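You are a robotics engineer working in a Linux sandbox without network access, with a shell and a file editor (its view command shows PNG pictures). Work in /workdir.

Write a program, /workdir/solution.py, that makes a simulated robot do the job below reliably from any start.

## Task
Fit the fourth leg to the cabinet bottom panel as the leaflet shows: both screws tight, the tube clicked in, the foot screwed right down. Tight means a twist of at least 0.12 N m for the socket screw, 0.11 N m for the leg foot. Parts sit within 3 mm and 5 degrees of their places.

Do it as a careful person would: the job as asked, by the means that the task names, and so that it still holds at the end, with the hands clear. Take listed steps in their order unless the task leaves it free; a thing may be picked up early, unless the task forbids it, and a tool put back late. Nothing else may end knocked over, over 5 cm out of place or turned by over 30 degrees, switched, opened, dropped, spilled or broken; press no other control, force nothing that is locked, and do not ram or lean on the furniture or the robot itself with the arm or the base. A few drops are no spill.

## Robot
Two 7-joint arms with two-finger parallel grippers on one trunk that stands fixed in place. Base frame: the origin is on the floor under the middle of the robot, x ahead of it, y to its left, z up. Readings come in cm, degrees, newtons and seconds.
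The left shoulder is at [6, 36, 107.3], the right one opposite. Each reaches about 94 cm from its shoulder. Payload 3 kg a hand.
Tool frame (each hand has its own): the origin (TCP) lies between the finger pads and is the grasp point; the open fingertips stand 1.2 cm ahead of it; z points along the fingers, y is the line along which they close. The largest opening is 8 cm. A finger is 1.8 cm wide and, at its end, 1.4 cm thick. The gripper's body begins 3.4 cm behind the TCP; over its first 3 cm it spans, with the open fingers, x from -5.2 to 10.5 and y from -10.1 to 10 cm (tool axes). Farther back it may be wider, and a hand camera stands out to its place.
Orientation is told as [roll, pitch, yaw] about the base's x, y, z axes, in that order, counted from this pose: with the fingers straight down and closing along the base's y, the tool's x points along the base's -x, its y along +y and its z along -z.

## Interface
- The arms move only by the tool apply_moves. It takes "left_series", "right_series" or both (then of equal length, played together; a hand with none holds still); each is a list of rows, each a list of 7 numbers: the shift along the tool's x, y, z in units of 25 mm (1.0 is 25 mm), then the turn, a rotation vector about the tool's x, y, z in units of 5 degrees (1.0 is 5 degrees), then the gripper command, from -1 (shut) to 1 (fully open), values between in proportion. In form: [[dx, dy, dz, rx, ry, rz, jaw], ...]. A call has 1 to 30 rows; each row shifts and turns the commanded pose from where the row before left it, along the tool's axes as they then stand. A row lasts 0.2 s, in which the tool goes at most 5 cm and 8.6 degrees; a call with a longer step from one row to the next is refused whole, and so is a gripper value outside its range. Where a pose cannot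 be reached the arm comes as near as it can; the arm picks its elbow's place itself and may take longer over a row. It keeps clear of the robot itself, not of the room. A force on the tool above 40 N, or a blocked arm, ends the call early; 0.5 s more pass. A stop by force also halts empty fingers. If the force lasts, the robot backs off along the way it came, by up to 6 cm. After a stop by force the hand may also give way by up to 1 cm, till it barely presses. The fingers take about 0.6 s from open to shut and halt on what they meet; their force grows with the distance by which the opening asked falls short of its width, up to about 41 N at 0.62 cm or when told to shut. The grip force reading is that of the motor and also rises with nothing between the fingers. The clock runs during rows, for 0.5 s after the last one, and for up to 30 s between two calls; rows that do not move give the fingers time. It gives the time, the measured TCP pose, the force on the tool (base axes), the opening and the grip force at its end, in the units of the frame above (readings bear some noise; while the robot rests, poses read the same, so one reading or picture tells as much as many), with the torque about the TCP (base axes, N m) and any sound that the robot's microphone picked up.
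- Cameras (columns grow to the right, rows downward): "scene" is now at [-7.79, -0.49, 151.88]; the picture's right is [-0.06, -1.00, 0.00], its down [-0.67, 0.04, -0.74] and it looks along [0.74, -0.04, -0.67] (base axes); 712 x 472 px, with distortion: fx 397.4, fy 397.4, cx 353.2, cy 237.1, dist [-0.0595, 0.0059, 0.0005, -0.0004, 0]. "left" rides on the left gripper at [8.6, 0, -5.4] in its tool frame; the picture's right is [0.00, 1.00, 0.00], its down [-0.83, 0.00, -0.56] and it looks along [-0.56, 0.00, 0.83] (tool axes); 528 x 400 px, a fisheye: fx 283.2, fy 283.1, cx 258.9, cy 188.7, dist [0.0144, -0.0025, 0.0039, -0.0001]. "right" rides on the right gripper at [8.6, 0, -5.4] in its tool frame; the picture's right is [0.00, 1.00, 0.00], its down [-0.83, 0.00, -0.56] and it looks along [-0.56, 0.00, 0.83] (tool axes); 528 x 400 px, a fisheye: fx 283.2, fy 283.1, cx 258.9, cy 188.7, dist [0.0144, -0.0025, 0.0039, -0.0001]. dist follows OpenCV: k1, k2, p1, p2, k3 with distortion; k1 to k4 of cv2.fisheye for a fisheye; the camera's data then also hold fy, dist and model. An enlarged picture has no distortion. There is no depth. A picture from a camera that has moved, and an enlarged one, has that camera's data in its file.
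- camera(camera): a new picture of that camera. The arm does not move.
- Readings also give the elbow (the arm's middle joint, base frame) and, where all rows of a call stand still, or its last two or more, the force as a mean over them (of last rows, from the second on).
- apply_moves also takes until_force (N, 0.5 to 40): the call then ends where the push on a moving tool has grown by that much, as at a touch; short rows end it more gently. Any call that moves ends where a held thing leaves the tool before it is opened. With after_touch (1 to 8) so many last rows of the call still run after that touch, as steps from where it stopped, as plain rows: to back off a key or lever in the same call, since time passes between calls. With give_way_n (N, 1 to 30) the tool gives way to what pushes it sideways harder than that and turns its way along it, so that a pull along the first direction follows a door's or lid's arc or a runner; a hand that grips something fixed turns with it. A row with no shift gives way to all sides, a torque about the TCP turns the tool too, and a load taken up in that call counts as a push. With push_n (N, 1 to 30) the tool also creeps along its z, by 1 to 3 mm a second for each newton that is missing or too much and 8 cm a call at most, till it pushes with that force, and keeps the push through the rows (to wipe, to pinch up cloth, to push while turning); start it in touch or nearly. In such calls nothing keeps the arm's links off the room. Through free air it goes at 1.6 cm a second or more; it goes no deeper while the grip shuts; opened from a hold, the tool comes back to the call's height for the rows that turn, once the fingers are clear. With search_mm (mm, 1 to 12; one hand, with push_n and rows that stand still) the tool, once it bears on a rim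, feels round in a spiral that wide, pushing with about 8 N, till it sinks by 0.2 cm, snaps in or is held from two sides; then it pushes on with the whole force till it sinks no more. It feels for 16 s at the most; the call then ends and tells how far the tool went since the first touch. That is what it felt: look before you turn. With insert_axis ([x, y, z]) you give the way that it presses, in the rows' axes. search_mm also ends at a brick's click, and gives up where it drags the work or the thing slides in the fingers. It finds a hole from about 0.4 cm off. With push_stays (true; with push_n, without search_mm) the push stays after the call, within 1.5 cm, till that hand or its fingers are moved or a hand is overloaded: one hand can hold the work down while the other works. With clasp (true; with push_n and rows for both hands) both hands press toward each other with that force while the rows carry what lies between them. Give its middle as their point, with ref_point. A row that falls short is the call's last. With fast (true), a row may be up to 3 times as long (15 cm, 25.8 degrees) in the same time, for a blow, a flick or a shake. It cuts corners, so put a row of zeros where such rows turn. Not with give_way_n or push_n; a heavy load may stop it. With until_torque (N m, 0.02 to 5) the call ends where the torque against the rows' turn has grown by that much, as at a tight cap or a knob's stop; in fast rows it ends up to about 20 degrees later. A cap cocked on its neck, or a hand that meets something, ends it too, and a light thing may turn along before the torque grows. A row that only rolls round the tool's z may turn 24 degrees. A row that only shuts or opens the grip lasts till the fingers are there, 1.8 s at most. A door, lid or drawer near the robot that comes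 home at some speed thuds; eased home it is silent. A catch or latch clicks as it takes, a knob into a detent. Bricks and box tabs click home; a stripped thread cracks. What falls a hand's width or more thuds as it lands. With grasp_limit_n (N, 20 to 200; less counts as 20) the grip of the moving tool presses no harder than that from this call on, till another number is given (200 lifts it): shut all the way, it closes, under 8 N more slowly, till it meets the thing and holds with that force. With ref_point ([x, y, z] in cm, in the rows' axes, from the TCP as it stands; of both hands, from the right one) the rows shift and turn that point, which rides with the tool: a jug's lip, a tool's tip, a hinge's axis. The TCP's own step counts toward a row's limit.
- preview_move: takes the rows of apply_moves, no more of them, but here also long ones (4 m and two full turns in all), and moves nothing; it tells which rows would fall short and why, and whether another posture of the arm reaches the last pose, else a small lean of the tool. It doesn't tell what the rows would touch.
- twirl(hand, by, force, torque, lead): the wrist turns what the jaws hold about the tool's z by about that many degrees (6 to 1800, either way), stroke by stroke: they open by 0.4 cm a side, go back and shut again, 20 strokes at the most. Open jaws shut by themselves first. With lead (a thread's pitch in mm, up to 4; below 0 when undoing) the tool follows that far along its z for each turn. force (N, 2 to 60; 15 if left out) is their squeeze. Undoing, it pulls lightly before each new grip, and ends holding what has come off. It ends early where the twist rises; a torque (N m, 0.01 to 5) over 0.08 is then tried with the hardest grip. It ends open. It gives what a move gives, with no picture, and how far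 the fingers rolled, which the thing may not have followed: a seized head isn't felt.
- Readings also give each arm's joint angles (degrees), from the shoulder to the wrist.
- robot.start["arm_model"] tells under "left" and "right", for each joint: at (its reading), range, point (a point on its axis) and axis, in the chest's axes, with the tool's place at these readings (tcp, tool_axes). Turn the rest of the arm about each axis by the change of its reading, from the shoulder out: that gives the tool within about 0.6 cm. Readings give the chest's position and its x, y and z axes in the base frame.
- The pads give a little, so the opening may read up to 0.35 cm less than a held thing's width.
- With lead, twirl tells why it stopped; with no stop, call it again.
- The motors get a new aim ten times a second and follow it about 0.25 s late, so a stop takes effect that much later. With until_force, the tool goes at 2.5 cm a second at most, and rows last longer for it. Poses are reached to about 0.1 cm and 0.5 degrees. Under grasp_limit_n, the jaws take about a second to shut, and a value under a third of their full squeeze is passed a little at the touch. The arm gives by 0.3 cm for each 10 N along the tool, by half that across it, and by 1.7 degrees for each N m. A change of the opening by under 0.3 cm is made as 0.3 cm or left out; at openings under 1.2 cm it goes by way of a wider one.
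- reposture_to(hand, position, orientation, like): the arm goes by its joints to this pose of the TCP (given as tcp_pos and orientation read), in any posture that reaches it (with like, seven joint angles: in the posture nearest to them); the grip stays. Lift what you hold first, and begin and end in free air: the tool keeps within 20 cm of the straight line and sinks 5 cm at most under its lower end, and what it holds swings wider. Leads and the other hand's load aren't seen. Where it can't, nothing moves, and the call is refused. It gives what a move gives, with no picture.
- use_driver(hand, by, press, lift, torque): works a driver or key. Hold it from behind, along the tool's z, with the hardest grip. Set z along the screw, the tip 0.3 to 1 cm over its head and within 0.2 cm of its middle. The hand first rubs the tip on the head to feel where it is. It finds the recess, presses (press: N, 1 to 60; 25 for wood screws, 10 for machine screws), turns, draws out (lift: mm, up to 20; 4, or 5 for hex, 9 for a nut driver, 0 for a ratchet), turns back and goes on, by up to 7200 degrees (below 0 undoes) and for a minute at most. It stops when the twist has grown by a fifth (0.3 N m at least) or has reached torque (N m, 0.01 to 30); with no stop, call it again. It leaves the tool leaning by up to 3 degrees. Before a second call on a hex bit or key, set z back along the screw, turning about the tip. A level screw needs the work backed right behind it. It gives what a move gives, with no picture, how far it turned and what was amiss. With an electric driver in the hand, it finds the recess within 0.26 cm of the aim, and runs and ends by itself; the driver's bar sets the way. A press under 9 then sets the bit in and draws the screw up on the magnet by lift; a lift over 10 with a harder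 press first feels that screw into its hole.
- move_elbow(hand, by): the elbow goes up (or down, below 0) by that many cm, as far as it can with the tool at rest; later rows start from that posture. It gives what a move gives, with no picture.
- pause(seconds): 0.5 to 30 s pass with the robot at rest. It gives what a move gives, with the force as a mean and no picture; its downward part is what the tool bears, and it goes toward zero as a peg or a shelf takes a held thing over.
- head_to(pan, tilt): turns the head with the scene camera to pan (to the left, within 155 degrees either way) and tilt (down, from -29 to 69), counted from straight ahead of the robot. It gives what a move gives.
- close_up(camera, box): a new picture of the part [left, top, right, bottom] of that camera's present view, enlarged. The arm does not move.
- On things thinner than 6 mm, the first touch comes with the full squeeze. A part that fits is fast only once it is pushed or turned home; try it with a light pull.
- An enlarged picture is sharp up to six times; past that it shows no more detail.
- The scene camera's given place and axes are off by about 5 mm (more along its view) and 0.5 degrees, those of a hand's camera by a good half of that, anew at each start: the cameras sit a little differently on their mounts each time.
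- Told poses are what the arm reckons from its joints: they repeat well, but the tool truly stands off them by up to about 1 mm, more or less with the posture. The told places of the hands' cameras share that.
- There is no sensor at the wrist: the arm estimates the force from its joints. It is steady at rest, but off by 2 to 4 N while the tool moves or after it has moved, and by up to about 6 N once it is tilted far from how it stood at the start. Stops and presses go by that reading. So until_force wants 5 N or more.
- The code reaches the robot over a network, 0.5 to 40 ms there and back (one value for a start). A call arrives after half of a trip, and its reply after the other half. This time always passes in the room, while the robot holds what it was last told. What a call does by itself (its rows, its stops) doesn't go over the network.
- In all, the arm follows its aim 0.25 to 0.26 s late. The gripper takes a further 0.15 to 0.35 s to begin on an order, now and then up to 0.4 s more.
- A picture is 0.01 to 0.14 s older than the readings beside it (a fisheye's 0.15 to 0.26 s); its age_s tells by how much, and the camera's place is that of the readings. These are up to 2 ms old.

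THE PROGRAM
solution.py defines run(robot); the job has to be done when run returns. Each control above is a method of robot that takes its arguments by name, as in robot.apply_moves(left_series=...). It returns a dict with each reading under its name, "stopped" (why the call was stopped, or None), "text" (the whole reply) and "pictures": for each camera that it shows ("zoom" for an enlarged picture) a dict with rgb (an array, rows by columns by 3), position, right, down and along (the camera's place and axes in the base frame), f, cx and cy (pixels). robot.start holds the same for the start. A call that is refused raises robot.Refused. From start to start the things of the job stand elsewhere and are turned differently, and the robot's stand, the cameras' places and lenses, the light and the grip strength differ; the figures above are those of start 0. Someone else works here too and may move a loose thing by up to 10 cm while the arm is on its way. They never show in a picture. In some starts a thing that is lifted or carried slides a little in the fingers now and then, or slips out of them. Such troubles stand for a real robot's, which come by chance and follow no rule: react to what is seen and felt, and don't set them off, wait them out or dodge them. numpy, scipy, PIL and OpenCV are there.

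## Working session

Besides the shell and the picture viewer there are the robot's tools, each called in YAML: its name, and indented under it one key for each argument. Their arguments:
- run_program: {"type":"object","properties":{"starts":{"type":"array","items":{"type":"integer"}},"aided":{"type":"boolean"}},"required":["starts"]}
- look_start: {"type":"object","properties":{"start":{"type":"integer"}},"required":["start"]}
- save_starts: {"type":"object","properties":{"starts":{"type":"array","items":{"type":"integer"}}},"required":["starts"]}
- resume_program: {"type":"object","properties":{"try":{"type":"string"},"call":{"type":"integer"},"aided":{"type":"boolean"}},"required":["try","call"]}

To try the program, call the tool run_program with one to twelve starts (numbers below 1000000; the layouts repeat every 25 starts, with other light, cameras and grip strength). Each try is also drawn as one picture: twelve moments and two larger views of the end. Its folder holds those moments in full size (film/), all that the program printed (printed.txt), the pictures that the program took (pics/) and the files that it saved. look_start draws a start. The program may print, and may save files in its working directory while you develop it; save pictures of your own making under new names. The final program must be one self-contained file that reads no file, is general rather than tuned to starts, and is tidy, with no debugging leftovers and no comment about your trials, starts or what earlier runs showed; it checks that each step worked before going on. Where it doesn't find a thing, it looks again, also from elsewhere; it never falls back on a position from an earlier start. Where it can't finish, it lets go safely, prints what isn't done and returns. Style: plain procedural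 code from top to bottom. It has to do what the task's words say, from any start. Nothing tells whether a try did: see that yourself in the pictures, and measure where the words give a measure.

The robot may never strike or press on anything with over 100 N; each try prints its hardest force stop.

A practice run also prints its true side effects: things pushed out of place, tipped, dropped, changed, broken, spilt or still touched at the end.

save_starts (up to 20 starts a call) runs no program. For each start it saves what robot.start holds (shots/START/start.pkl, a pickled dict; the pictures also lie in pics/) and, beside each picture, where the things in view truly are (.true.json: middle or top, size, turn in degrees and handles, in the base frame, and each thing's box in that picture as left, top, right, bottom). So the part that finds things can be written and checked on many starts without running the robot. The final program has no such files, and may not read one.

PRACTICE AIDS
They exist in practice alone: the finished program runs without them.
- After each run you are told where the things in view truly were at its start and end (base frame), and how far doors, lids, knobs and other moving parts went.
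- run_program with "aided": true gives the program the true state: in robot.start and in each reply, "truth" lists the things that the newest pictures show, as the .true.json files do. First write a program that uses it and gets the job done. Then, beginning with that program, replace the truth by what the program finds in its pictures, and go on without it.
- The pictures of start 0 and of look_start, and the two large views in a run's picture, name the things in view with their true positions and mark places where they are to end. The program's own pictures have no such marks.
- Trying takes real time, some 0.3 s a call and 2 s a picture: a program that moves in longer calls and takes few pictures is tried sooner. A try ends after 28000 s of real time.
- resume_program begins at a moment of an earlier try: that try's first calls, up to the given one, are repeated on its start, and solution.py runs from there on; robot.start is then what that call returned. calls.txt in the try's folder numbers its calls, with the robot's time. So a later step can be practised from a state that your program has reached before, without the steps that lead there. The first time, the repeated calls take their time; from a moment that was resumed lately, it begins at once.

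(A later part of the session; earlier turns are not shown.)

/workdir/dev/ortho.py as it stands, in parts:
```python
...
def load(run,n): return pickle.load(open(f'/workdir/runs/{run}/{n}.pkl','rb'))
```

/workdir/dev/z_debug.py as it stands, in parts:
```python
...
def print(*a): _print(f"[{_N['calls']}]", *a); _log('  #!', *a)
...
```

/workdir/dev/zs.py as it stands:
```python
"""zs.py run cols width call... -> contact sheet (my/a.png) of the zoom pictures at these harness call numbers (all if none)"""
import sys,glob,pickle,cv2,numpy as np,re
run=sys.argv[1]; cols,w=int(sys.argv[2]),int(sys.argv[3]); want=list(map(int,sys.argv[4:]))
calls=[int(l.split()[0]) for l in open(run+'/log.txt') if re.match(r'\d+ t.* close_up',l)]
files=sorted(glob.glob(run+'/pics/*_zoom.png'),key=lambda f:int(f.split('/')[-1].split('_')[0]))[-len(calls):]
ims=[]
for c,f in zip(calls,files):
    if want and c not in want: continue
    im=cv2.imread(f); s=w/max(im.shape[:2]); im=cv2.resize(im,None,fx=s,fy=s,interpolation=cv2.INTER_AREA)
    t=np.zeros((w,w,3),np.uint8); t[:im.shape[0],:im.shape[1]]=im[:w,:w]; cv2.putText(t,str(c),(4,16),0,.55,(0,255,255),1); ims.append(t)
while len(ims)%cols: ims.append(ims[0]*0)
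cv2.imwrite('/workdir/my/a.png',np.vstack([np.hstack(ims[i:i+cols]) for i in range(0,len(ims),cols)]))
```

View /workdir/my/a.png

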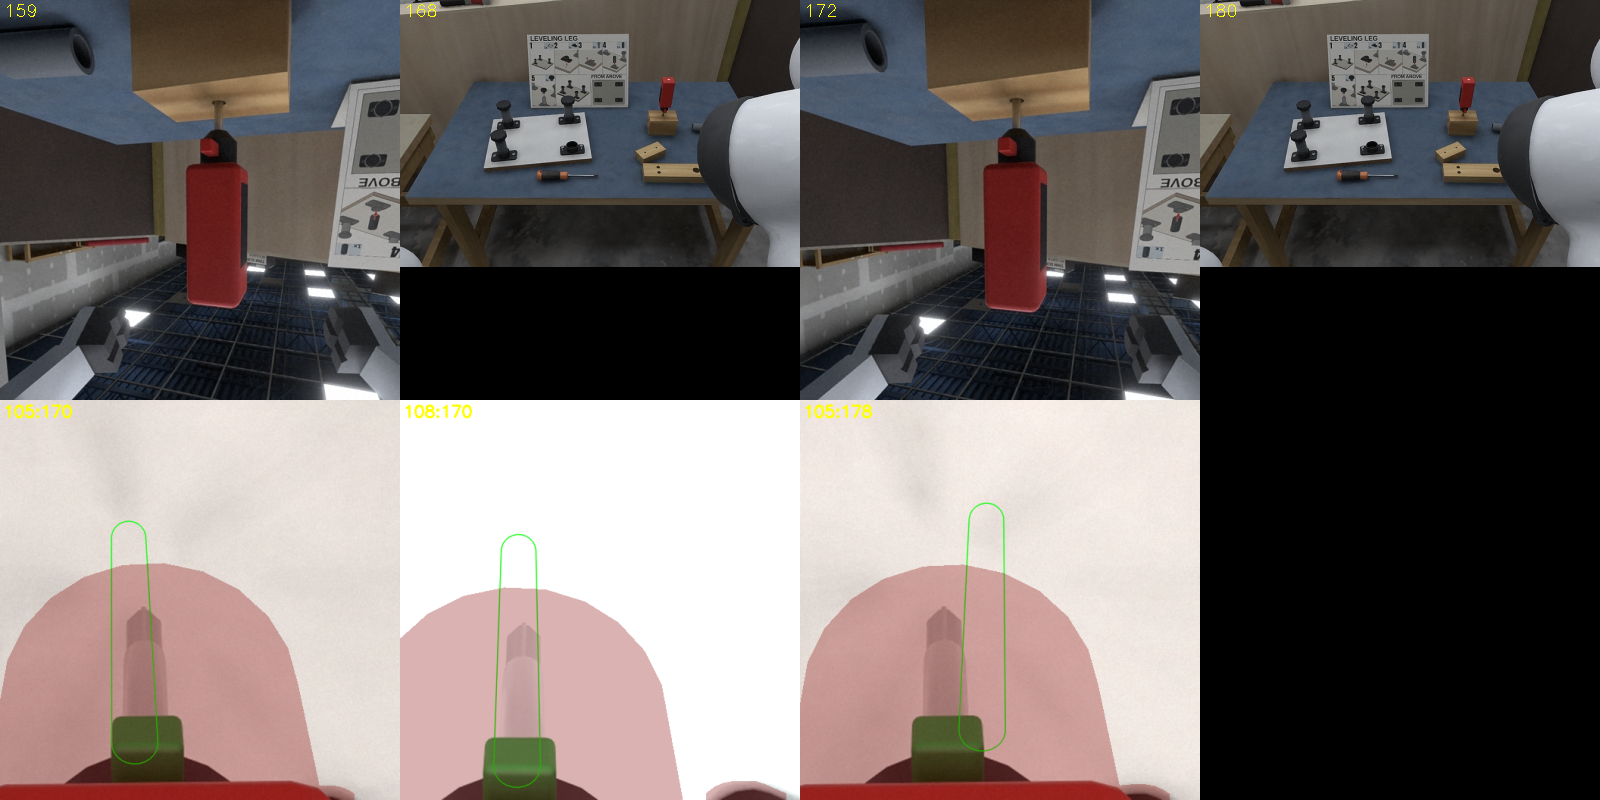

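```bash
cd /workdir && python3 dev/zs.py runs/024_start105 2 528 145 170; cp my/a.png my/b.png; python3 dev/zs.py runs/024_start108 2 528 170 178; python3 -c "
import cv2,numpy as np; cv2.imwrite('my/a.png',np.hstack([cv2.imread('my/b.png'),cv2.imread('my/a.png')[:,:528]]))"; grep "seen driver\|seen tool" runs/024_start108/log.txt; python3 - <<'E'
import pickle
for s,rng in (('100',range(155,168)),('105',range(141,154))):
  R=pickle.load(open(f'/workdir/runs/024_start{s}/replies.pkl','rb'))
  for n,name,k,r,st in R:
    if n in rng and 'right_joint angles' in r and name!='pause': print(n,r['right_tcp_pos'],r['right_joint angles'],r['right_elbow'],[str(v)[:150] for a,v in r.items() if 'reach' in a])
for n,name,k,r,st in R:
    if n in(145,170): print([t for t in r['truth'] if 'electric' in t['name'] or 'tool' in t['name']])
E
```

```text
  # seen driver err [ 1.41 -0.   -4.3 ] tilt 0.0/0 yaw 80.4
155 [74.17, -17.74, 82.65] [8.6, 45.4, 7.6, 88.4, -7.1, 46.6, -101.9] [33.8, -30.69, 123.7] []
157 [78.14, -20.33, 93.93] [40.2, 48.5, -17.2, 95.7, 72.6, -30.7, -33.9] [29.69, -19.19, 122.3] []
161 [79.95, -21.64, 94.0] [41.4, 51.0, -21.8, 93.0, 73.1, -27.0, -33.0] [30.0, -18.8, 121.19] []
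162 [86.07, -23.35, 90.53] [31.6, 66.7, -17.2, 60.4, 101.9, -25.5, -67.8] [34.71, -21.21, 112.6] []
163 [85.99, -23.32, 90.63] [32.1, 66.0, -17.9, 61.6, 101.8, -24.7, -66.6] [34.52, -21.1, 113.01] []
164 [87.88, -23.83, 89.5] [20.7, 76.8, 0.5, 35.4, 107.4, -32.9, -92.1] [36.51, -24.39, 106.48] ['row 6 (row 6: joint 6 at its end (1 is at the shoulder); short by 0.3 cm and 0.0 degrees)']
165 [84.37, -22.88, 91.62] [44.3, 65.8, -35.4, 69.9, 113.5, -16.7, -65.0] [32.0, -17.4, 114.1] []
167 [39.96, -54.64, 103.95] [99.2, 39.4, -131.1, 148.3, 32.1, 64.0, -39.9] [9.58, -19.29, 135.1] []
141 [77.96, -7.08, 82.57] [18.0, 60.5, 6.5, 60.4, -6.5, 59.4, -91.7] [35.71, -25.38, 115.71] []
143 [78.83, -12.02, 93.94] [69.5, 65.5, -52.9, 96.4, 66.0, -8.0, -1.8] [23.01, -9.39, 115.79] []
147 [81.12, -12.8, 93.94] [65.8, 67.4, -52.6, 91.8, 64.9, -7.1, -1.0] [24.71, -10.29, 114.81] []
148 [87.18, -13.87, 90.58] [57.6, 80.2, -57.3, 75.6, 61.5, -0.2, 8.4] [28.89, -12.79, 108.3] []
149 [89.74, -14.24, 89.2] [53.1, 85.8, -60.4, 66.8, 59.4, 2.9, 14.6] [30.8, -14.88, 105.51] []
150 [89.74, -14.27, 89.2] [52.9, 85.6, -59.9, 66.8, 59.5, 2.4, 14.2] [30.9, -14.89, 105.6] []
151 [89.79, -14.26, 98.15] [56.1, 77.0, -62.9, 71.8, 59.6, 7.5, 9.0] [29.8, -13.9, 110.79] []
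153 [69.04, 10.08, 103.05] [27.5, 35.2, 16.2, 103.5, 26.2, -22.4, -29.9] [26.81, -22.49, 128.6] []
[{'name': 'electric cross screwdriver', 'centre': [89.4, -14.0, 89.9], 'size': [4.2, 4.2, 13.4], 'yaw': -90.0, 'tilt': 0, 'foot_top_z': [83.2, 96.6]}, {'name': 'electric cross screwdriver shaft', 'centre': [89.5, -14.0, 79.5], 'moves': 'turns', 'axis': [-0.01, 0.0, 1.0], 'pivot': [89.5, -14.0, 74.6], 'now': 0.0, 'shut_open': [0.0, 360.0]}, {'name': 'tool block', 'centre': [89.5, -14.0, 77.5], 'size': [10.5, 7.0, 7.0], 'yaw': -90.0, 'tilt': 0, 'foot_top_z': [74.0, 81.0]}]
[{'name': 'electric cross screwdriver', 'centre': [79.3, 29.2, 93.3], 'size': [4.2, 4.2, 13.4], 'yaw': -60.0, 'tilt': 3, 'foot_top_z': [86.5, 100.1]}, {'name': 'electric cross screwdriver shaft', 'centre': [78.9, 28.9, 82.9], 'moves': 'turns', 'axis': [0.04, 0.02, 1.0], 'pivot': [78.6, 28.8, 78.0], 'now': 0.0, 'shut_open': [0.0, 360.0]}]
```

View /workdir/my/a.png

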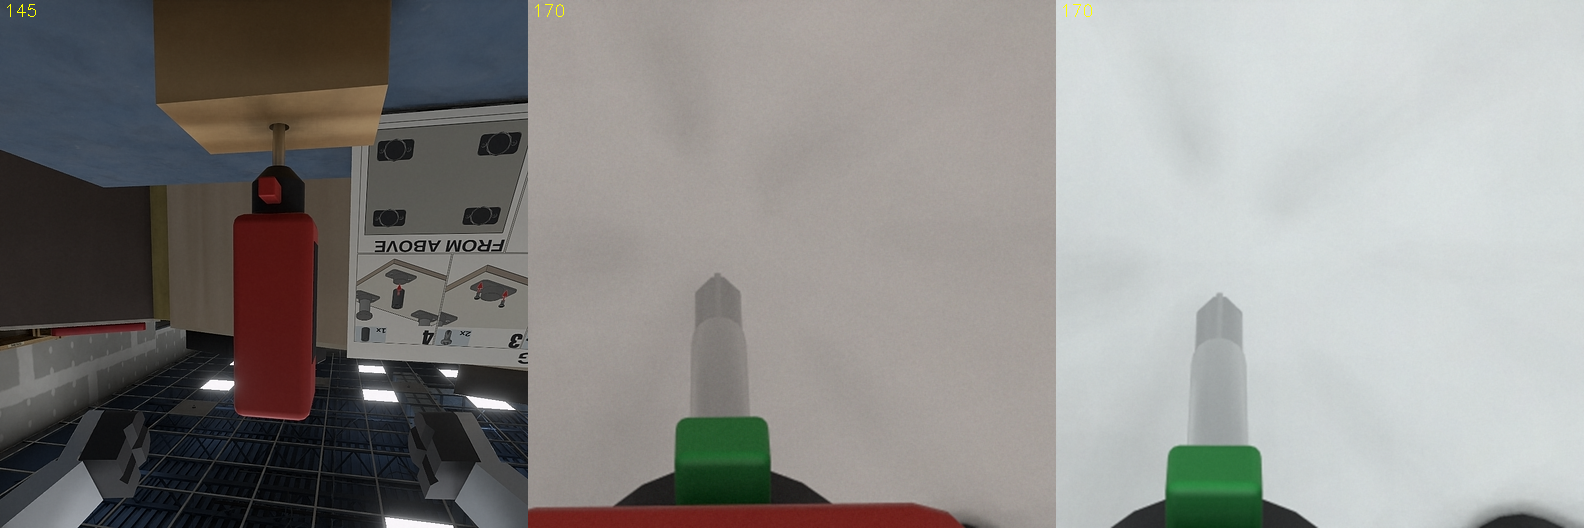

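```bash
cd /workdir; wc -l src/*.py; cat src/a_shapes.py src/b_vision.py
```

```text
  192 src/a_shapes.py
  318 src/b_vision.py
  268 src/c_motion.py
  284 src/d_looking.py
  266 src/e_handling.py
  352 src/f_job.py
 1680 total
"""Fit the fourth levelling leg to the cabinet bottom panel.

The left hand assembles: socket, two screws, tube, foot. The right hand fetches what the
left one cannot reach. Things are found by fitting their shapes to the pictures.
Lengths are in cm and angles in degrees; a pose is a 4 x 4 matrix in the base frame.
"""
import functools
import heapq
import itertools

import cv2
import numpy as np
from scipy.optimize import least_squares, minimize
from scipy.spatial.transform import Rotation

# ---------------------------------------------------------------- poses

X, Y, Z = np.eye(3)
inv = np.linalg.inv
norm = np.linalg.norm


def unit(vector):
    return np.asarray(vector, float) / max(norm(vector), 1e-9)


def shift(x=0.0, y=0.0, z=0.0):
    pose = np.eye(4)
    pose[:3, 3] = x, y, z
    return pose


def turn(axis, angle=1.0):
    """Turn about the axis by the angle times the axis' length."""
    pose = np.eye(4)
    pose[:3, :3] = cv2.Rodrigues(np.radians(angle) * np.asarray(axis, float))[0]
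    return pose


def turn_vector(pose):
    return np.degrees(Rotation.from_matrix(pose[:3, :3]).as_rotvec())


def swing(source, target):
    """The smallest turn that takes one direction to another."""
    return turn(unit(np.cross(source, target)), angle_between(source, target))


def angle_between(a, b):
    return np.degrees(np.arctan2(norm(np.cross(a, b)), np.dot(a, b)))


def apply(pose, points):
    return np.asarray(points) @ pose[:3, :3].T + pose[:3, 3]


def about(point, motion):
    """The motion, taken about the given point instead of the origin."""
    return shift(*point) @ motion @ shift(*-np.asarray(point))


def heading(vector):
    return np.degrees(np.arctan2(vector[1], vector[0]))


def wrap(angle, period=360):
    return (angle + period / 2) % period - period / 2


def distance(a, b):
    return norm(a[:3, 3] - b[:3, 3])


def turn_between(a, b):
    return norm(turn_vector(inv(a) @ b))


def grid(x_range, y_range, step):
    return np.mgrid[x_range[0]:x_range[1]:step, y_range[0]:y_range[1]:step].reshape(2, -1).T


# ---------------------------------------------------------------- shapes

TABLE = 74.0
PANEL_TOP = 1.9
SEAT = shift(12.2, -8.75, PANEL_TOP)          # the free socket's place on the panel
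FITTED = [(-12.2, -8.75), (-12.2, 8.75), (12.2, 8.75)]
PEG_HOLES = [(0, -1.2, 0), (0, 1.2, 0)]
SCREW_HOLES = [(-3.3, 0, 0), (3.3, 0, 0)]
SCREW_STANDS = [(-2.5, 0, 2.2), (2.5, 0, 2.2)]  # where the screws' tips are in their block
PEG, PLATE, BOSS = 0.9, 0.5, 2.6              # heights of the socket, from the underside of its plate
TUBE_LENGTH, FOOT_HEIGHT, SCREW_LENGTH, DRIVER_LENGTH = 7.5, 4.1, 2.1, 22.0
THREAD_LENGTH = 1.8
TUBE_TOP = PLATE + TUBE_LENGTH                # heights of a fitted leg over the panel
LEG_HEIGHT = TUBE_TOP + FOOT_HEIGHT - THREAD_LENGTH


def slab(colour, length, width, bottom, top, corner=0.0, x=0.0, y=0.0):
    """A box with rounded upright edges, with points on its edges and points inside it."""
    middle = np.array([x, y, (bottom + top) / 2])
    half = np.array([length, width, top - bottom]) / 2
    rim = []
    for quarter, signs in enumerate(((1, 1), (-1, 1), (-1, -1), (1, -1))):
        for angle in np.linspace(0, np.pi / 2, 7 if corner else 1) + quarter * np.pi / 2:
            rim.append((half[:2] - corner) * signs + corner * np.array([np.cos(angle), np.sin(angle)]))
    edges = np.array([(*point, z) for point in rim for z in (-half[2], half[2])])
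    steps = [np.linspace(-1, 1, int(min(2 + size / 1.5, 7))) * max(size - 0.25 - 0.3 * corner, 0) for size in half]
    inner = np.unique(list(itertools.product(*steps)), axis=0)
    return dict(colour=colour, middle=middle, half=half, corner=corner, outline=edges + middle, inner=inner + middle)


def rod(colour, diameter, bottom, top, x=0.0, y=0.0):
    return slab(colour, diameter, diameter, bottom, top, diameter / 2, x, y)


def board(side, face, length, width, height):
    return [slab(side, length, width, 0, height), slab(face, length, width, height - 0.01, height)]


def leg(x=0.0, y=0.0, z=0.0):
    """Plate, boss, tube and foot of a fitted leg."""
    return [slab('black', 8.8, 4.8, z, z + PLATE, 0.8, x, y), rod('black', 4.1, z + PLATE, z + BOSS, x, y),
            rod('any', 3.4, z + BOSS, z + TUBE_TOP, x, y), rod('black', 5.1, z + LEG_HEIGHT - 1.2, z + LEG_HEIGHT, x, y)]


# Each thing is a list of parts, stacked along its z. The socket's origin is under its
# plate, the driver's and the screw's at the tip, the foot's at the end of its stud. The tube's
# origin is its middle, and its z points to the countersunk end, which takes the foot.
SHAPES = {
    'panel': board('any', 'white', 37, 28, PANEL_TOP) + [part for x, y in FITTED for part in leg(x, y, PANEL_TOP)],
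    'driver': [rod('any', 0.6, 0, 8), rod('any', 3.0, 8, 11), slab('red', 4.2, 4.2, 11, DRIVER_LENGTH, 0.5)],
    'tool block': board('wood', 'lit wood', 10.5, 7, 7),
    'parts block': board('wood', 'lit wood', 22, 6, 3),
    'screw block': board('wood', 'lit wood', 10, 5, 3),
    'screwdriver': [rod('any', 0.6, -15.7, -4.7), rod('orange', 2.5, -5.3, -3.3),
                    rod('orange', 2.9, 3.1, 4.7), rod('black', 3.1, -3.3, 3.1)],
    'socket': leg()[:2],
    'foot': [rod('black', 2.1, 0, THREAD_LENGTH), rod('black', 2.9, THREAD_LENGTH, 2.9),
             rod('black', 5.1, 2.9, FOOT_HEIGHT)],
    'tube': [rod('grey', 3.4, -TUBE_LENGTH / 2, TUBE_LENGTH / 2)],
    'screw': [rod('steel', 0.38, 0, 0.15), rod('steel', 0.57, 0.15, 1.6),
              rod('steel', 1.05, 1.6, 1.95), rod('steel', 0.87, 1.95, SCREW_LENGTH)],
}

# The ways in which each thing rests on a level top, before it is turned about the upright and shifted.
LEVEL = np.eye(4)
STANCES = {
    'panel': [LEVEL],
    'driver': [shift(z=0.6)],
    'tool block': [LEVEL],
    'parts block': [LEVEL],
    'screw block': [LEVEL],
    'screwdriver': [shift(z=1.5) @ turn(Y, 90)],
    'socket': [shift(z=0.95) @ turn(Y, 12.5)],
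    'foot': [LEVEL, shift(x=-2, z=0.85) @ turn(Y, 60), shift(z=FOOT_HEIGHT) @ turn(Y, 180)],
    'tube': [shift(z=1.7) @ turn(Y, 90), shift(z=TUBE_LENGTH / 2)],
}


def outline(parts, pose=LEVEL):
    return apply(pose, np.vstack([part['outline'] for part in parts]))


def middle(parts, pose=LEVEL):
    points = outline(parts)
    return apply(pose, (points.min(0) + points.max(0)) / 2)


def skin(parts, step=1.7):
    """Points spread over the parts' surfaces."""
    points = []
    for part in parts:
        half, corner = part['half'], part['corner']
        box = np.array(list(itertools.product(*[np.linspace(-size, size, int(2 * size / step) + 2) for size in half])))
        box = box[np.isclose(np.abs(box), half).any(1)]
        core = np.clip(box[:, :2], corner - half[:2], half[:2] - corner)
        beyond = box[:, :2] - core
        box[:, :2] = core + beyond * corner / np.maximum(norm(beyond, axis=1, keepdims=True), corner + 1e-9)
        points.append(box + part['middle'])
    return np.vstack(points)


def gaps(points, parts, pose):
    """Each point's distance from the parts; below zero inside them."""
    local = apply(inv(pose), points)[:, None]
    corners = np.array([part['corner'] for part in parts])
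    out = np.abs(local - [part['middle'] for part in parts]) - [part['half'] for part in parts]
    x, y, z = out[..., 0] + corners, out[..., 1] + corners, out[..., 2]
    side = np.hypot(np.maximum(x, 0), np.maximum(y, 0)) + np.minimum(np.maximum(x, y), 0) - corners
    return (np.hypot(np.maximum(side, 0), np.maximum(z, 0)) + np.minimum(np.maximum(side, z), 0)).min(1)


# ---------------------------------------------------------------- pictures

def camera_pose(picture):
    pose = shift(*picture['position'])
    pose[:3, :3] = Rotation.from_matrix(np.transpose([picture[key] for key in ('right', 'down', 'along')])).as_matrix()
    return pose


def project(view, points):
    local = (np.asarray(points) - view['pose'][:3, 3]) @ view['pose'][:3, :3]
    return local[..., :2] / np.maximum(local[..., 2:], 0.5) * view['f'] + view['centre']


def back_project(view, pixels, height):
    """The points at that height which show at the pixels."""
    flat = (np.atleast_2d(pixels) - view['centre']) / view['f']
    rays = np.c_[flat, np.ones(len(flat))] @ view['pose'][:3, :3].T
    eye = view['pose'][:3, 3]
    return eye + rays * ((height - eye[2]) / np.minimum(rays[:, 2:], -1e-3))


def in_picture(view, points, border=0):
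    pixels = project(view, points)
    return np.all((pixels >= border) & (pixels < np.array(view['light'].shape[::-1]) - 1 - border), axis=-1)


def make_view(picture):
    """An enlarged picture with its camera: grey values, and logarithms of brightness and of two colour ratios."""
    rgb = cv2.GaussianBlur(picture['rgb'].astype(np.float32), (0, 0), 1.0)
    colour = np.log(rgb + 4)
    return dict(pose=camera_pose(picture), f=picture['f'], centre=np.array([picture['cx'], picture['cy']]),
                grey=rgb.mean(2), hidden=np.zeros(rgb.shape[:2], bool),
                light=colour.mean(2), warm=colour[..., 0] - colour[..., 2], red=colour[..., 0] - colour[..., 1])


def sample(image, pixels):
    pixels = np.asarray(pixels, np.float32)
    flat = pixels.reshape(-1, pixels.shape[-2], 2)
    values = cv2.remap(np.asarray(image, np.float32), flat, None, cv2.INTER_LINEAR, borderMode=cv2.BORDER_REPLICATE)
    return values.reshape(pixels.shape[:-1])


def pixels_per_cm(view, point):
    return view['f'] / ((point - view['pose'][:3, 3]) @ view['pose'][:3, 2])


def above(values, level, softness):
    return np.clip((values - level) / softness, -1, 1)


def colour_evidence(view):
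    """For each colour, how much each pixel speaks for it (1) or against it (-1).

    Colours are judged against the blue table top, which takes out the light's strength and cast.
    """
    smooth = cv2.blur(view['warm'], (7, 7))
    lit = (view['light'] > np.median(view['light']) - 0.7) & ~view['hidden']
    blue = lit & (smooth < np.percentile(smooth[lit], 4) + 0.08)
    light, warm, red = (view[key] - np.median(view[key][blue]) for key in ('light', 'warm', 'red'))
    table = np.minimum(-above(cv2.blur(warm, (3, 3)), 0.115, 0.05), above(light, -1.3, 0.2))
    plain = np.minimum(-table, np.maximum(-above(warm, 0.52, 0.1), -above(light, -1.3, 0.2)))
    tinted = above(warm, 0.58, 0.1)
    wood = np.minimum(tinted, -above(red, 0.56, 0.06))
    evidence = {
        'white': np.minimum(plain, above(light, 0.42, 0.1)),
        'grey': np.minimum.reduce([plain, -above(light, 0.5, 0.1), np.maximum(above(light, -0.45, 0.15), 0.6)]),
        'black': np.minimum(plain, -above(light, -0.15, 0.15)),
        'wood': np.minimum(wood, 0.7 - 0.3 * above(light, 0.1, 0.15)),
        'lit wood': np.minimum(wood, 0.5 + 0.5 * above(light, 0.1, 0.15)),
        'orange': np.minimum.reduce([tinted, above(red, 0.5, 0.05), -above(red, 1.0, 0.1)]),
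        'red': above(red, 1.0, 0.15),
        'steel': np.minimum(-tinted, above(light, -0.3, 0.2)),
    }
    # Another thing may stand in front, so only bare table speaks fully against a colour.
    evidence = {key: np.maximum(value, -0.65 - 0.35 * table) for key, value in evidence.items()}
    evidence.update(any=-0.3 * table, table=table)
    return {key: value * ~view['hidden'] for key, value in evidence.items()}


def paint(view, parts, pose):
    """The picture region that the parts cover, and for each of its pixels the number of the part."""
    outlines = [project(view, apply(pose, part['outline'])) for part in parts]
    size = view['light'].shape[::-1]
    low = np.clip(np.min([points.min(0) for points in outlines], 0), 0, np.subtract(size, 1)).astype(int)
    high = np.clip(np.max([points.max(0) for points in outlines], 0) + 2, low + 1, size).astype(int)
    labels = np.zeros((high - low)[::-1], np.uint8)
    eye = (view['pose'][:3, 3] - pose[:3, 3]) @ pose[:3, 2]
    for index in np.argsort([-abs(part['middle'][2] - eye) for part in parts]):
        hull = cv2.convexHull(np.round(np.clip(outlines[index] - low, -3e4, 3e4) * 16).astype(np.int32))
        cv2.fillConvexPoly(labels, hull, int(index) + 1, shift=4)
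    return (slice(low[1], high[1]), slice(low[0], high[0])), labels


def agreement(view, evidence, parts, pose):
    """The evidence summed over the shape's picture, and the area that this picture has."""
    region, labels = paint(view, parts, pose)
    total = area = 0.0
    for number, part in enumerate(parts, 1):
        mask = (labels == number).view(np.uint8)
        count = cv2.countNonZero(mask)
        total += count * cv2.mean(evidence[part['colour']][region], mask)[0]
        area += count * (part['colour'] != 'any')
    return total, max(area, 1.0)


def silhouette(view, parts, pose, margin=0):
    region, labels = paint(view, parts, pose)
    mask = np.zeros(view['light'].shape, np.uint8)
    mask[region] = labels > 0
    return cv2.dilate(mask, np.ones((2 * margin + 1,) * 2, np.uint8)) > 0


def refine(view, evidence, parts, posed, steps, tolerance=0.02, stiffness=0.0):
    """Fit the shape, whose pose is posed(values). Gives the pose and the share of it that agrees."""
    steps = np.array(steps, float)
    area = agreement(view, evidence, parts, posed(0 * steps))[1]

    def misfit(values):
        return stiffness * values @ values - agreement(view, evidence, parts, posed(values * steps))[0] / area

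    values = 0 * steps
    for size in (1.0, 0.3):
        simplex = values + size * np.vstack([0 * steps, np.eye(len(steps))])
        values = minimize(misfit, values, method='Nelder-Mead', options=dict(
            initial_simplex=simplex, xatol=tolerance, fatol=1.0, maxfev=60 * len(steps))).x
    total, area = agreement(view, evidence, parts, posed(values * steps))
    return posed(values * steps), total / area


def slid(pose):
    """The poses that a thing takes when it is shifted and turned on a level top."""
    return lambda values: shift(*values[:2]) @ about(pose[:3, 3], turn(Z, values[2])) @ pose


def refine_standing(view, evidence, name, pose):
    extent = np.ptp(outline(SHAPES[name], pose), axis=0)[:2].max()
    return refine(view, evidence, SHAPES[name], slid(pose), (0.8, 0.8, 100 / extent), tolerance=0.05)


def search(view, evidence, name, rests):
    """Try the thing in all headings, for each stance at its spots, and refine the best tries."""
    parts = [part for part in SHAPES[name] if part['colour'] != 'any']
    main = max(parts, key=lambda part: len(part['inner']))
    limit = np.array(view['light'].shape[::-1]) - 1

    def votes(part, pose, spots):
        pixels = project(view, spots[:, None] + apply(pose, part['inner']))
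        inside = np.all((pixels >= 0) & (pixels <= limit), axis=-1)
        pixels = np.clip(pixels, 0, limit).astype(int)
        return evidence[part['colour']][pixels[..., 1], pixels[..., 0]] * inside

    fits = []
    for stance, spots in rests:
        spots = spots[np.mean(votes(main, stance, spots) > 0, axis=1) > 0.15]
        tries = []
        for yaw in range(0, 360, 12) if len(spots) else ():
            pose = turn(Z, yaw) @ stance
            scores = np.hstack([votes(part, pose, spots) for part in parts]).mean(1)
            tries.append((scores.max(), shift(*spots[scores.argmax()]) @ pose))
        chosen = []
        for _, pose in sorted(tries, key=lambda item: -item[0]):
            if len(chosen) < 3 and all(distance(pose, other) > 3 or turn_between(pose, other) > 40 for other in chosen):
                chosen.append(pose)
        fits += [refine_standing(view, evidence, name, pose) for pose in chosen]
    return max(fits, default=(None, -1.0), key=lambda fit: agreement(view, evidence, SHAPES[name], fit[0])[0])


def explain(view, evidence, name, pose):
    """Take the pixels that a thing accounts for out of the evidence for other things."""
    for colour in {part['colour'] for part in SHAPES[name]} - {'white'}:
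        mask = silhouette(view, [part for part in SHAPES[name] if part['colour'] == colour], pose, 2)
        for key in ('wood', 'lit wood') if 'wood' in colour else ('grey', 'black', 'orange'):
            evidence[key][mask] = np.minimum(evidence[key][mask], -0.2)


def rim_points(view, parts, pose):
    """Points on the shape's visible outline, in its own frame, and the outward way at each in the picture."""
    points, normals = [], []
    for part in parts:
        pixels = project(view, apply(pose, part['outline']))
        ring = cv2.convexHull(pixels.astype(np.float32), returnPoints=False).ravel()
        for start, end in zip(ring, np.roll(ring, -1)):
            edge = pixels[end] - pixels[start]
            count = int(norm(edge) / 6 + 0.7)
            for share in (np.arange(count) + 0.5) / max(count, 1):
                points.append(part['outline'][start] * (1 - share) + part['outline'][end] * share)
                normals.append(unit([edge[1], -edge[0]]))
    points, normals = np.array(points), np.array(normals)
    covered = silhouette(view, parts, pose) | view['hidden']
    beside = project(view, apply(pose, points)) + 3 * normals
    visible = in_picture(view, apply(pose, points), 8) & (sample(covered, beside) < 0.5)
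    return points[visible], normals[visible]


def fit_outline(view, parts, posed, spreads, reaches=(0.6, 0.25, 0.1)):
    """Fit a shape's outline to the edges of something dark on a light ground.

    The pose is posed(values), and the values are expected within their spreads. Gives the pose
    and the share of the outline that lies on an edge.
    """
    values = np.zeros(len(spreads))
    scale = pixels_per_cm(view, middle(parts, posed(values)))
    for reach in reaches:
        points, normals = rim_points(view, parts, posed(values))
        if len(points) < 12:
            return posed(values), 0.0
        pixels = project(view, apply(posed(values), points))
        offsets = np.arange(-int(reach * scale) - 2, int(reach * scale) + 3)
        slopes = np.gradient(sample(view['grey'], pixels[:, None] + offsets[:, None] * normals[:, None]), axis=1)
        peaks = np.maximum(slopes - 0.7 * slopes.max(1, keepdims=True), 0)
        peaks *= np.abs(offsets - offsets[slopes.argmax(1), None]) < 5
        edges = pixels + normals * (peaks @ offsets / (peaks.sum(1) + 1e-6))[:, None]
        strong = slopes.max(1) > max(0.25 * np.percentile(slopes.max(1), 80), 1.0)

        def misses(values):
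            return np.sum((project(view, apply(posed(values), points)) - edges) * normals, axis=1)[strong] / scale

        def residuals(values):
            bounded = np.arctan(misses(values) / (0.15 * reach)) * 0.15 * reach
            return np.r_[bounded / (0.004 * np.sqrt(len(points))), values / spreads]

        values = least_squares(residuals, values, x_scale=spreads).x
    return posed(values), np.sum(np.abs(misses(values)) < 0.04) / len(points)


def find_holes(view, expected):
    """The seat's pose and the pixels of its four holes, or None. The pose is headed like the expected one."""
    height = expected[2, 3]
    size = int(1.8 * pixels_per_cm(view, expected[:3, 3])) | 1
    white = cv2.morphologyEx(view['grey'], cv2.MORPH_CLOSE, np.ones((size, size), np.uint8))
    dark = (view['grey'] < 0.65 * white) & (white > 0.5 * white.max()) & ~view['hidden']
    pegs, pilots = [], []
    for contour in cv2.findContours(dark.astype(np.uint8), cv2.RETR_LIST, cv2.CHAIN_APPROX_NONE)[0]:
        rim = back_project(view, contour[:, 0], height)
        moments = cv2.moments(rim[:, :2].astype(np.float32))
        diameter = 2 * np.sqrt(moments['m00'] / np.pi)
        if 0.35 < diameter < 1.35:
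            centre = np.array([moments['m10'] / moments['m00'], moments['m01'] / moments['m00'], height])
            if norm(rim - centre, axis=1).max() < 0.65 * diameter:
                (pegs if diameter > 0.8 else pilots).append(centre)
    for pair, ends in itertools.product(itertools.permutations(pegs, 2), itertools.permutations(pilots, 2)):
        holes = np.array(pair + ends)
        seat = shift(*holes.mean(0)) @ turn(Z, heading(ends[1] - ends[0]))
        if turn_between(seat, expected) < 90 and np.abs(apply(seat, PEG_HOLES + SCREW_HOLES) - holes).max() < 0.25:
            return seat, project(view, holes)
    return None


# ---------------------------------------------------------------- what is where

PLACES = {}                                   # pose of each loose thing that no hand holds
HELD = {}                                     # hand: name of the thing and its pose in the tool frame
HOMES = {}                                    # where the things belong that have to go back
DONE = []                                     # the finished parts of the job
EDGES = {}                                    # the table top's near, right and left edge
BACK_EDGE = 101.0                             # the leaflet stands behind this
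SEARCH_ORDER = [['panel'], ['driver'], ['tool block'], ['parts block'], ['screw block'],
                ['socket'], ['screwdriver'], ['foot', 'tube']]
THINGS = sum(SEARCH_ORDER, [])


def seat():
    return PLACES['panel'] @ SEAT


def on_table(points, margin):
    x, y = np.asarray(points)[..., 0], np.asarray(points)[..., 1]
    return ((x > EDGES['near'] + margin) & (x < BACK_EDGE)
            & (y > EDGES['right'] + margin) & (y < EDGES['left'] - margin))


def table_evidence(view):
    """Colour evidence without the floor, the walls and the leaflet."""
    evidence = colour_evidence(view)
    rows, columns = np.indices(view['light'].shape)
    ground = back_project(view, np.c_[columns.ravel(), rows.ravel()], TABLE)
    if not EDGES:
        bare = cv2.erode(evidence['table'], np.ones((5, 5))).ravel() > 0.5
        (near, right, _), (_, left, _) = np.percentile(ground[bare], (0.1, 99.9), axis=0)
        EDGES.update(near=near, right=right, left=left)
    outside = ~on_table(ground, -1.0).reshape(rows.shape)
    for key in ('white', 'grey', 'black', 'wood', 'lit wood', 'orange'):
        evidence[key][outside] = np.minimum(evidence[key][outside], -0.2)
    return evidence


def possible_rests(name, near, radius):
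    """The stances in which the thing could be, each with the spots where it could be so."""
    spots = grid((EDGES['near'], BACK_EDGE), (EDGES['right'], EDGES['left']), 1.4)
    spots = np.c_[spots, np.full(len(spots), TABLE)]
    if name == 'tool block' and 'driver' in PLACES:
        near, radius = PLACES['driver'][:3, 3], 3.5
    if near is not None:
        spots = spots[norm(spots[:, :2] - near[:2], axis=1) < radius]
    if name in ('socket', 'foot', 'tube') and 'panel' in PLACES:
        spots[gaps(spots, SHAPES['panel'], PLACES['panel']) <= 0.01, 2] += PANEL_TOP
    if name == 'socket' and 'parts block' in PLACES:
        raised = gaps(spots, SHAPES['parts block'], PLACES['parts block'])
        return [(LEVEL, spots[raised < 1] + 3 * Z), (STANCES[name][0], spots[raised > 4])]
    return [(stance, spots) for stance in STANCES[name]]


def seek(view, evidence, names, near=None, radius=np.inf):
    """Search for things that may be taken for each other. Gives the poses that explain the picture best."""
    results = []
    for order in itertools.permutations(names):
        rest = {key: value.copy() for key, value in evidence.items()}
        found, total = {}, 0.0
        for name in order:
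            pose, share = search(view, rest, name, possible_rests(name, near, radius))
            if share > 0.25:
                found[name] = pose
                total += agreement(view, rest, SHAPES[name], pose)[0]
                explain(view, rest, name, pose)
        results.append((total, found))
    return max(results, key=lambda result: result[0])[1]
```

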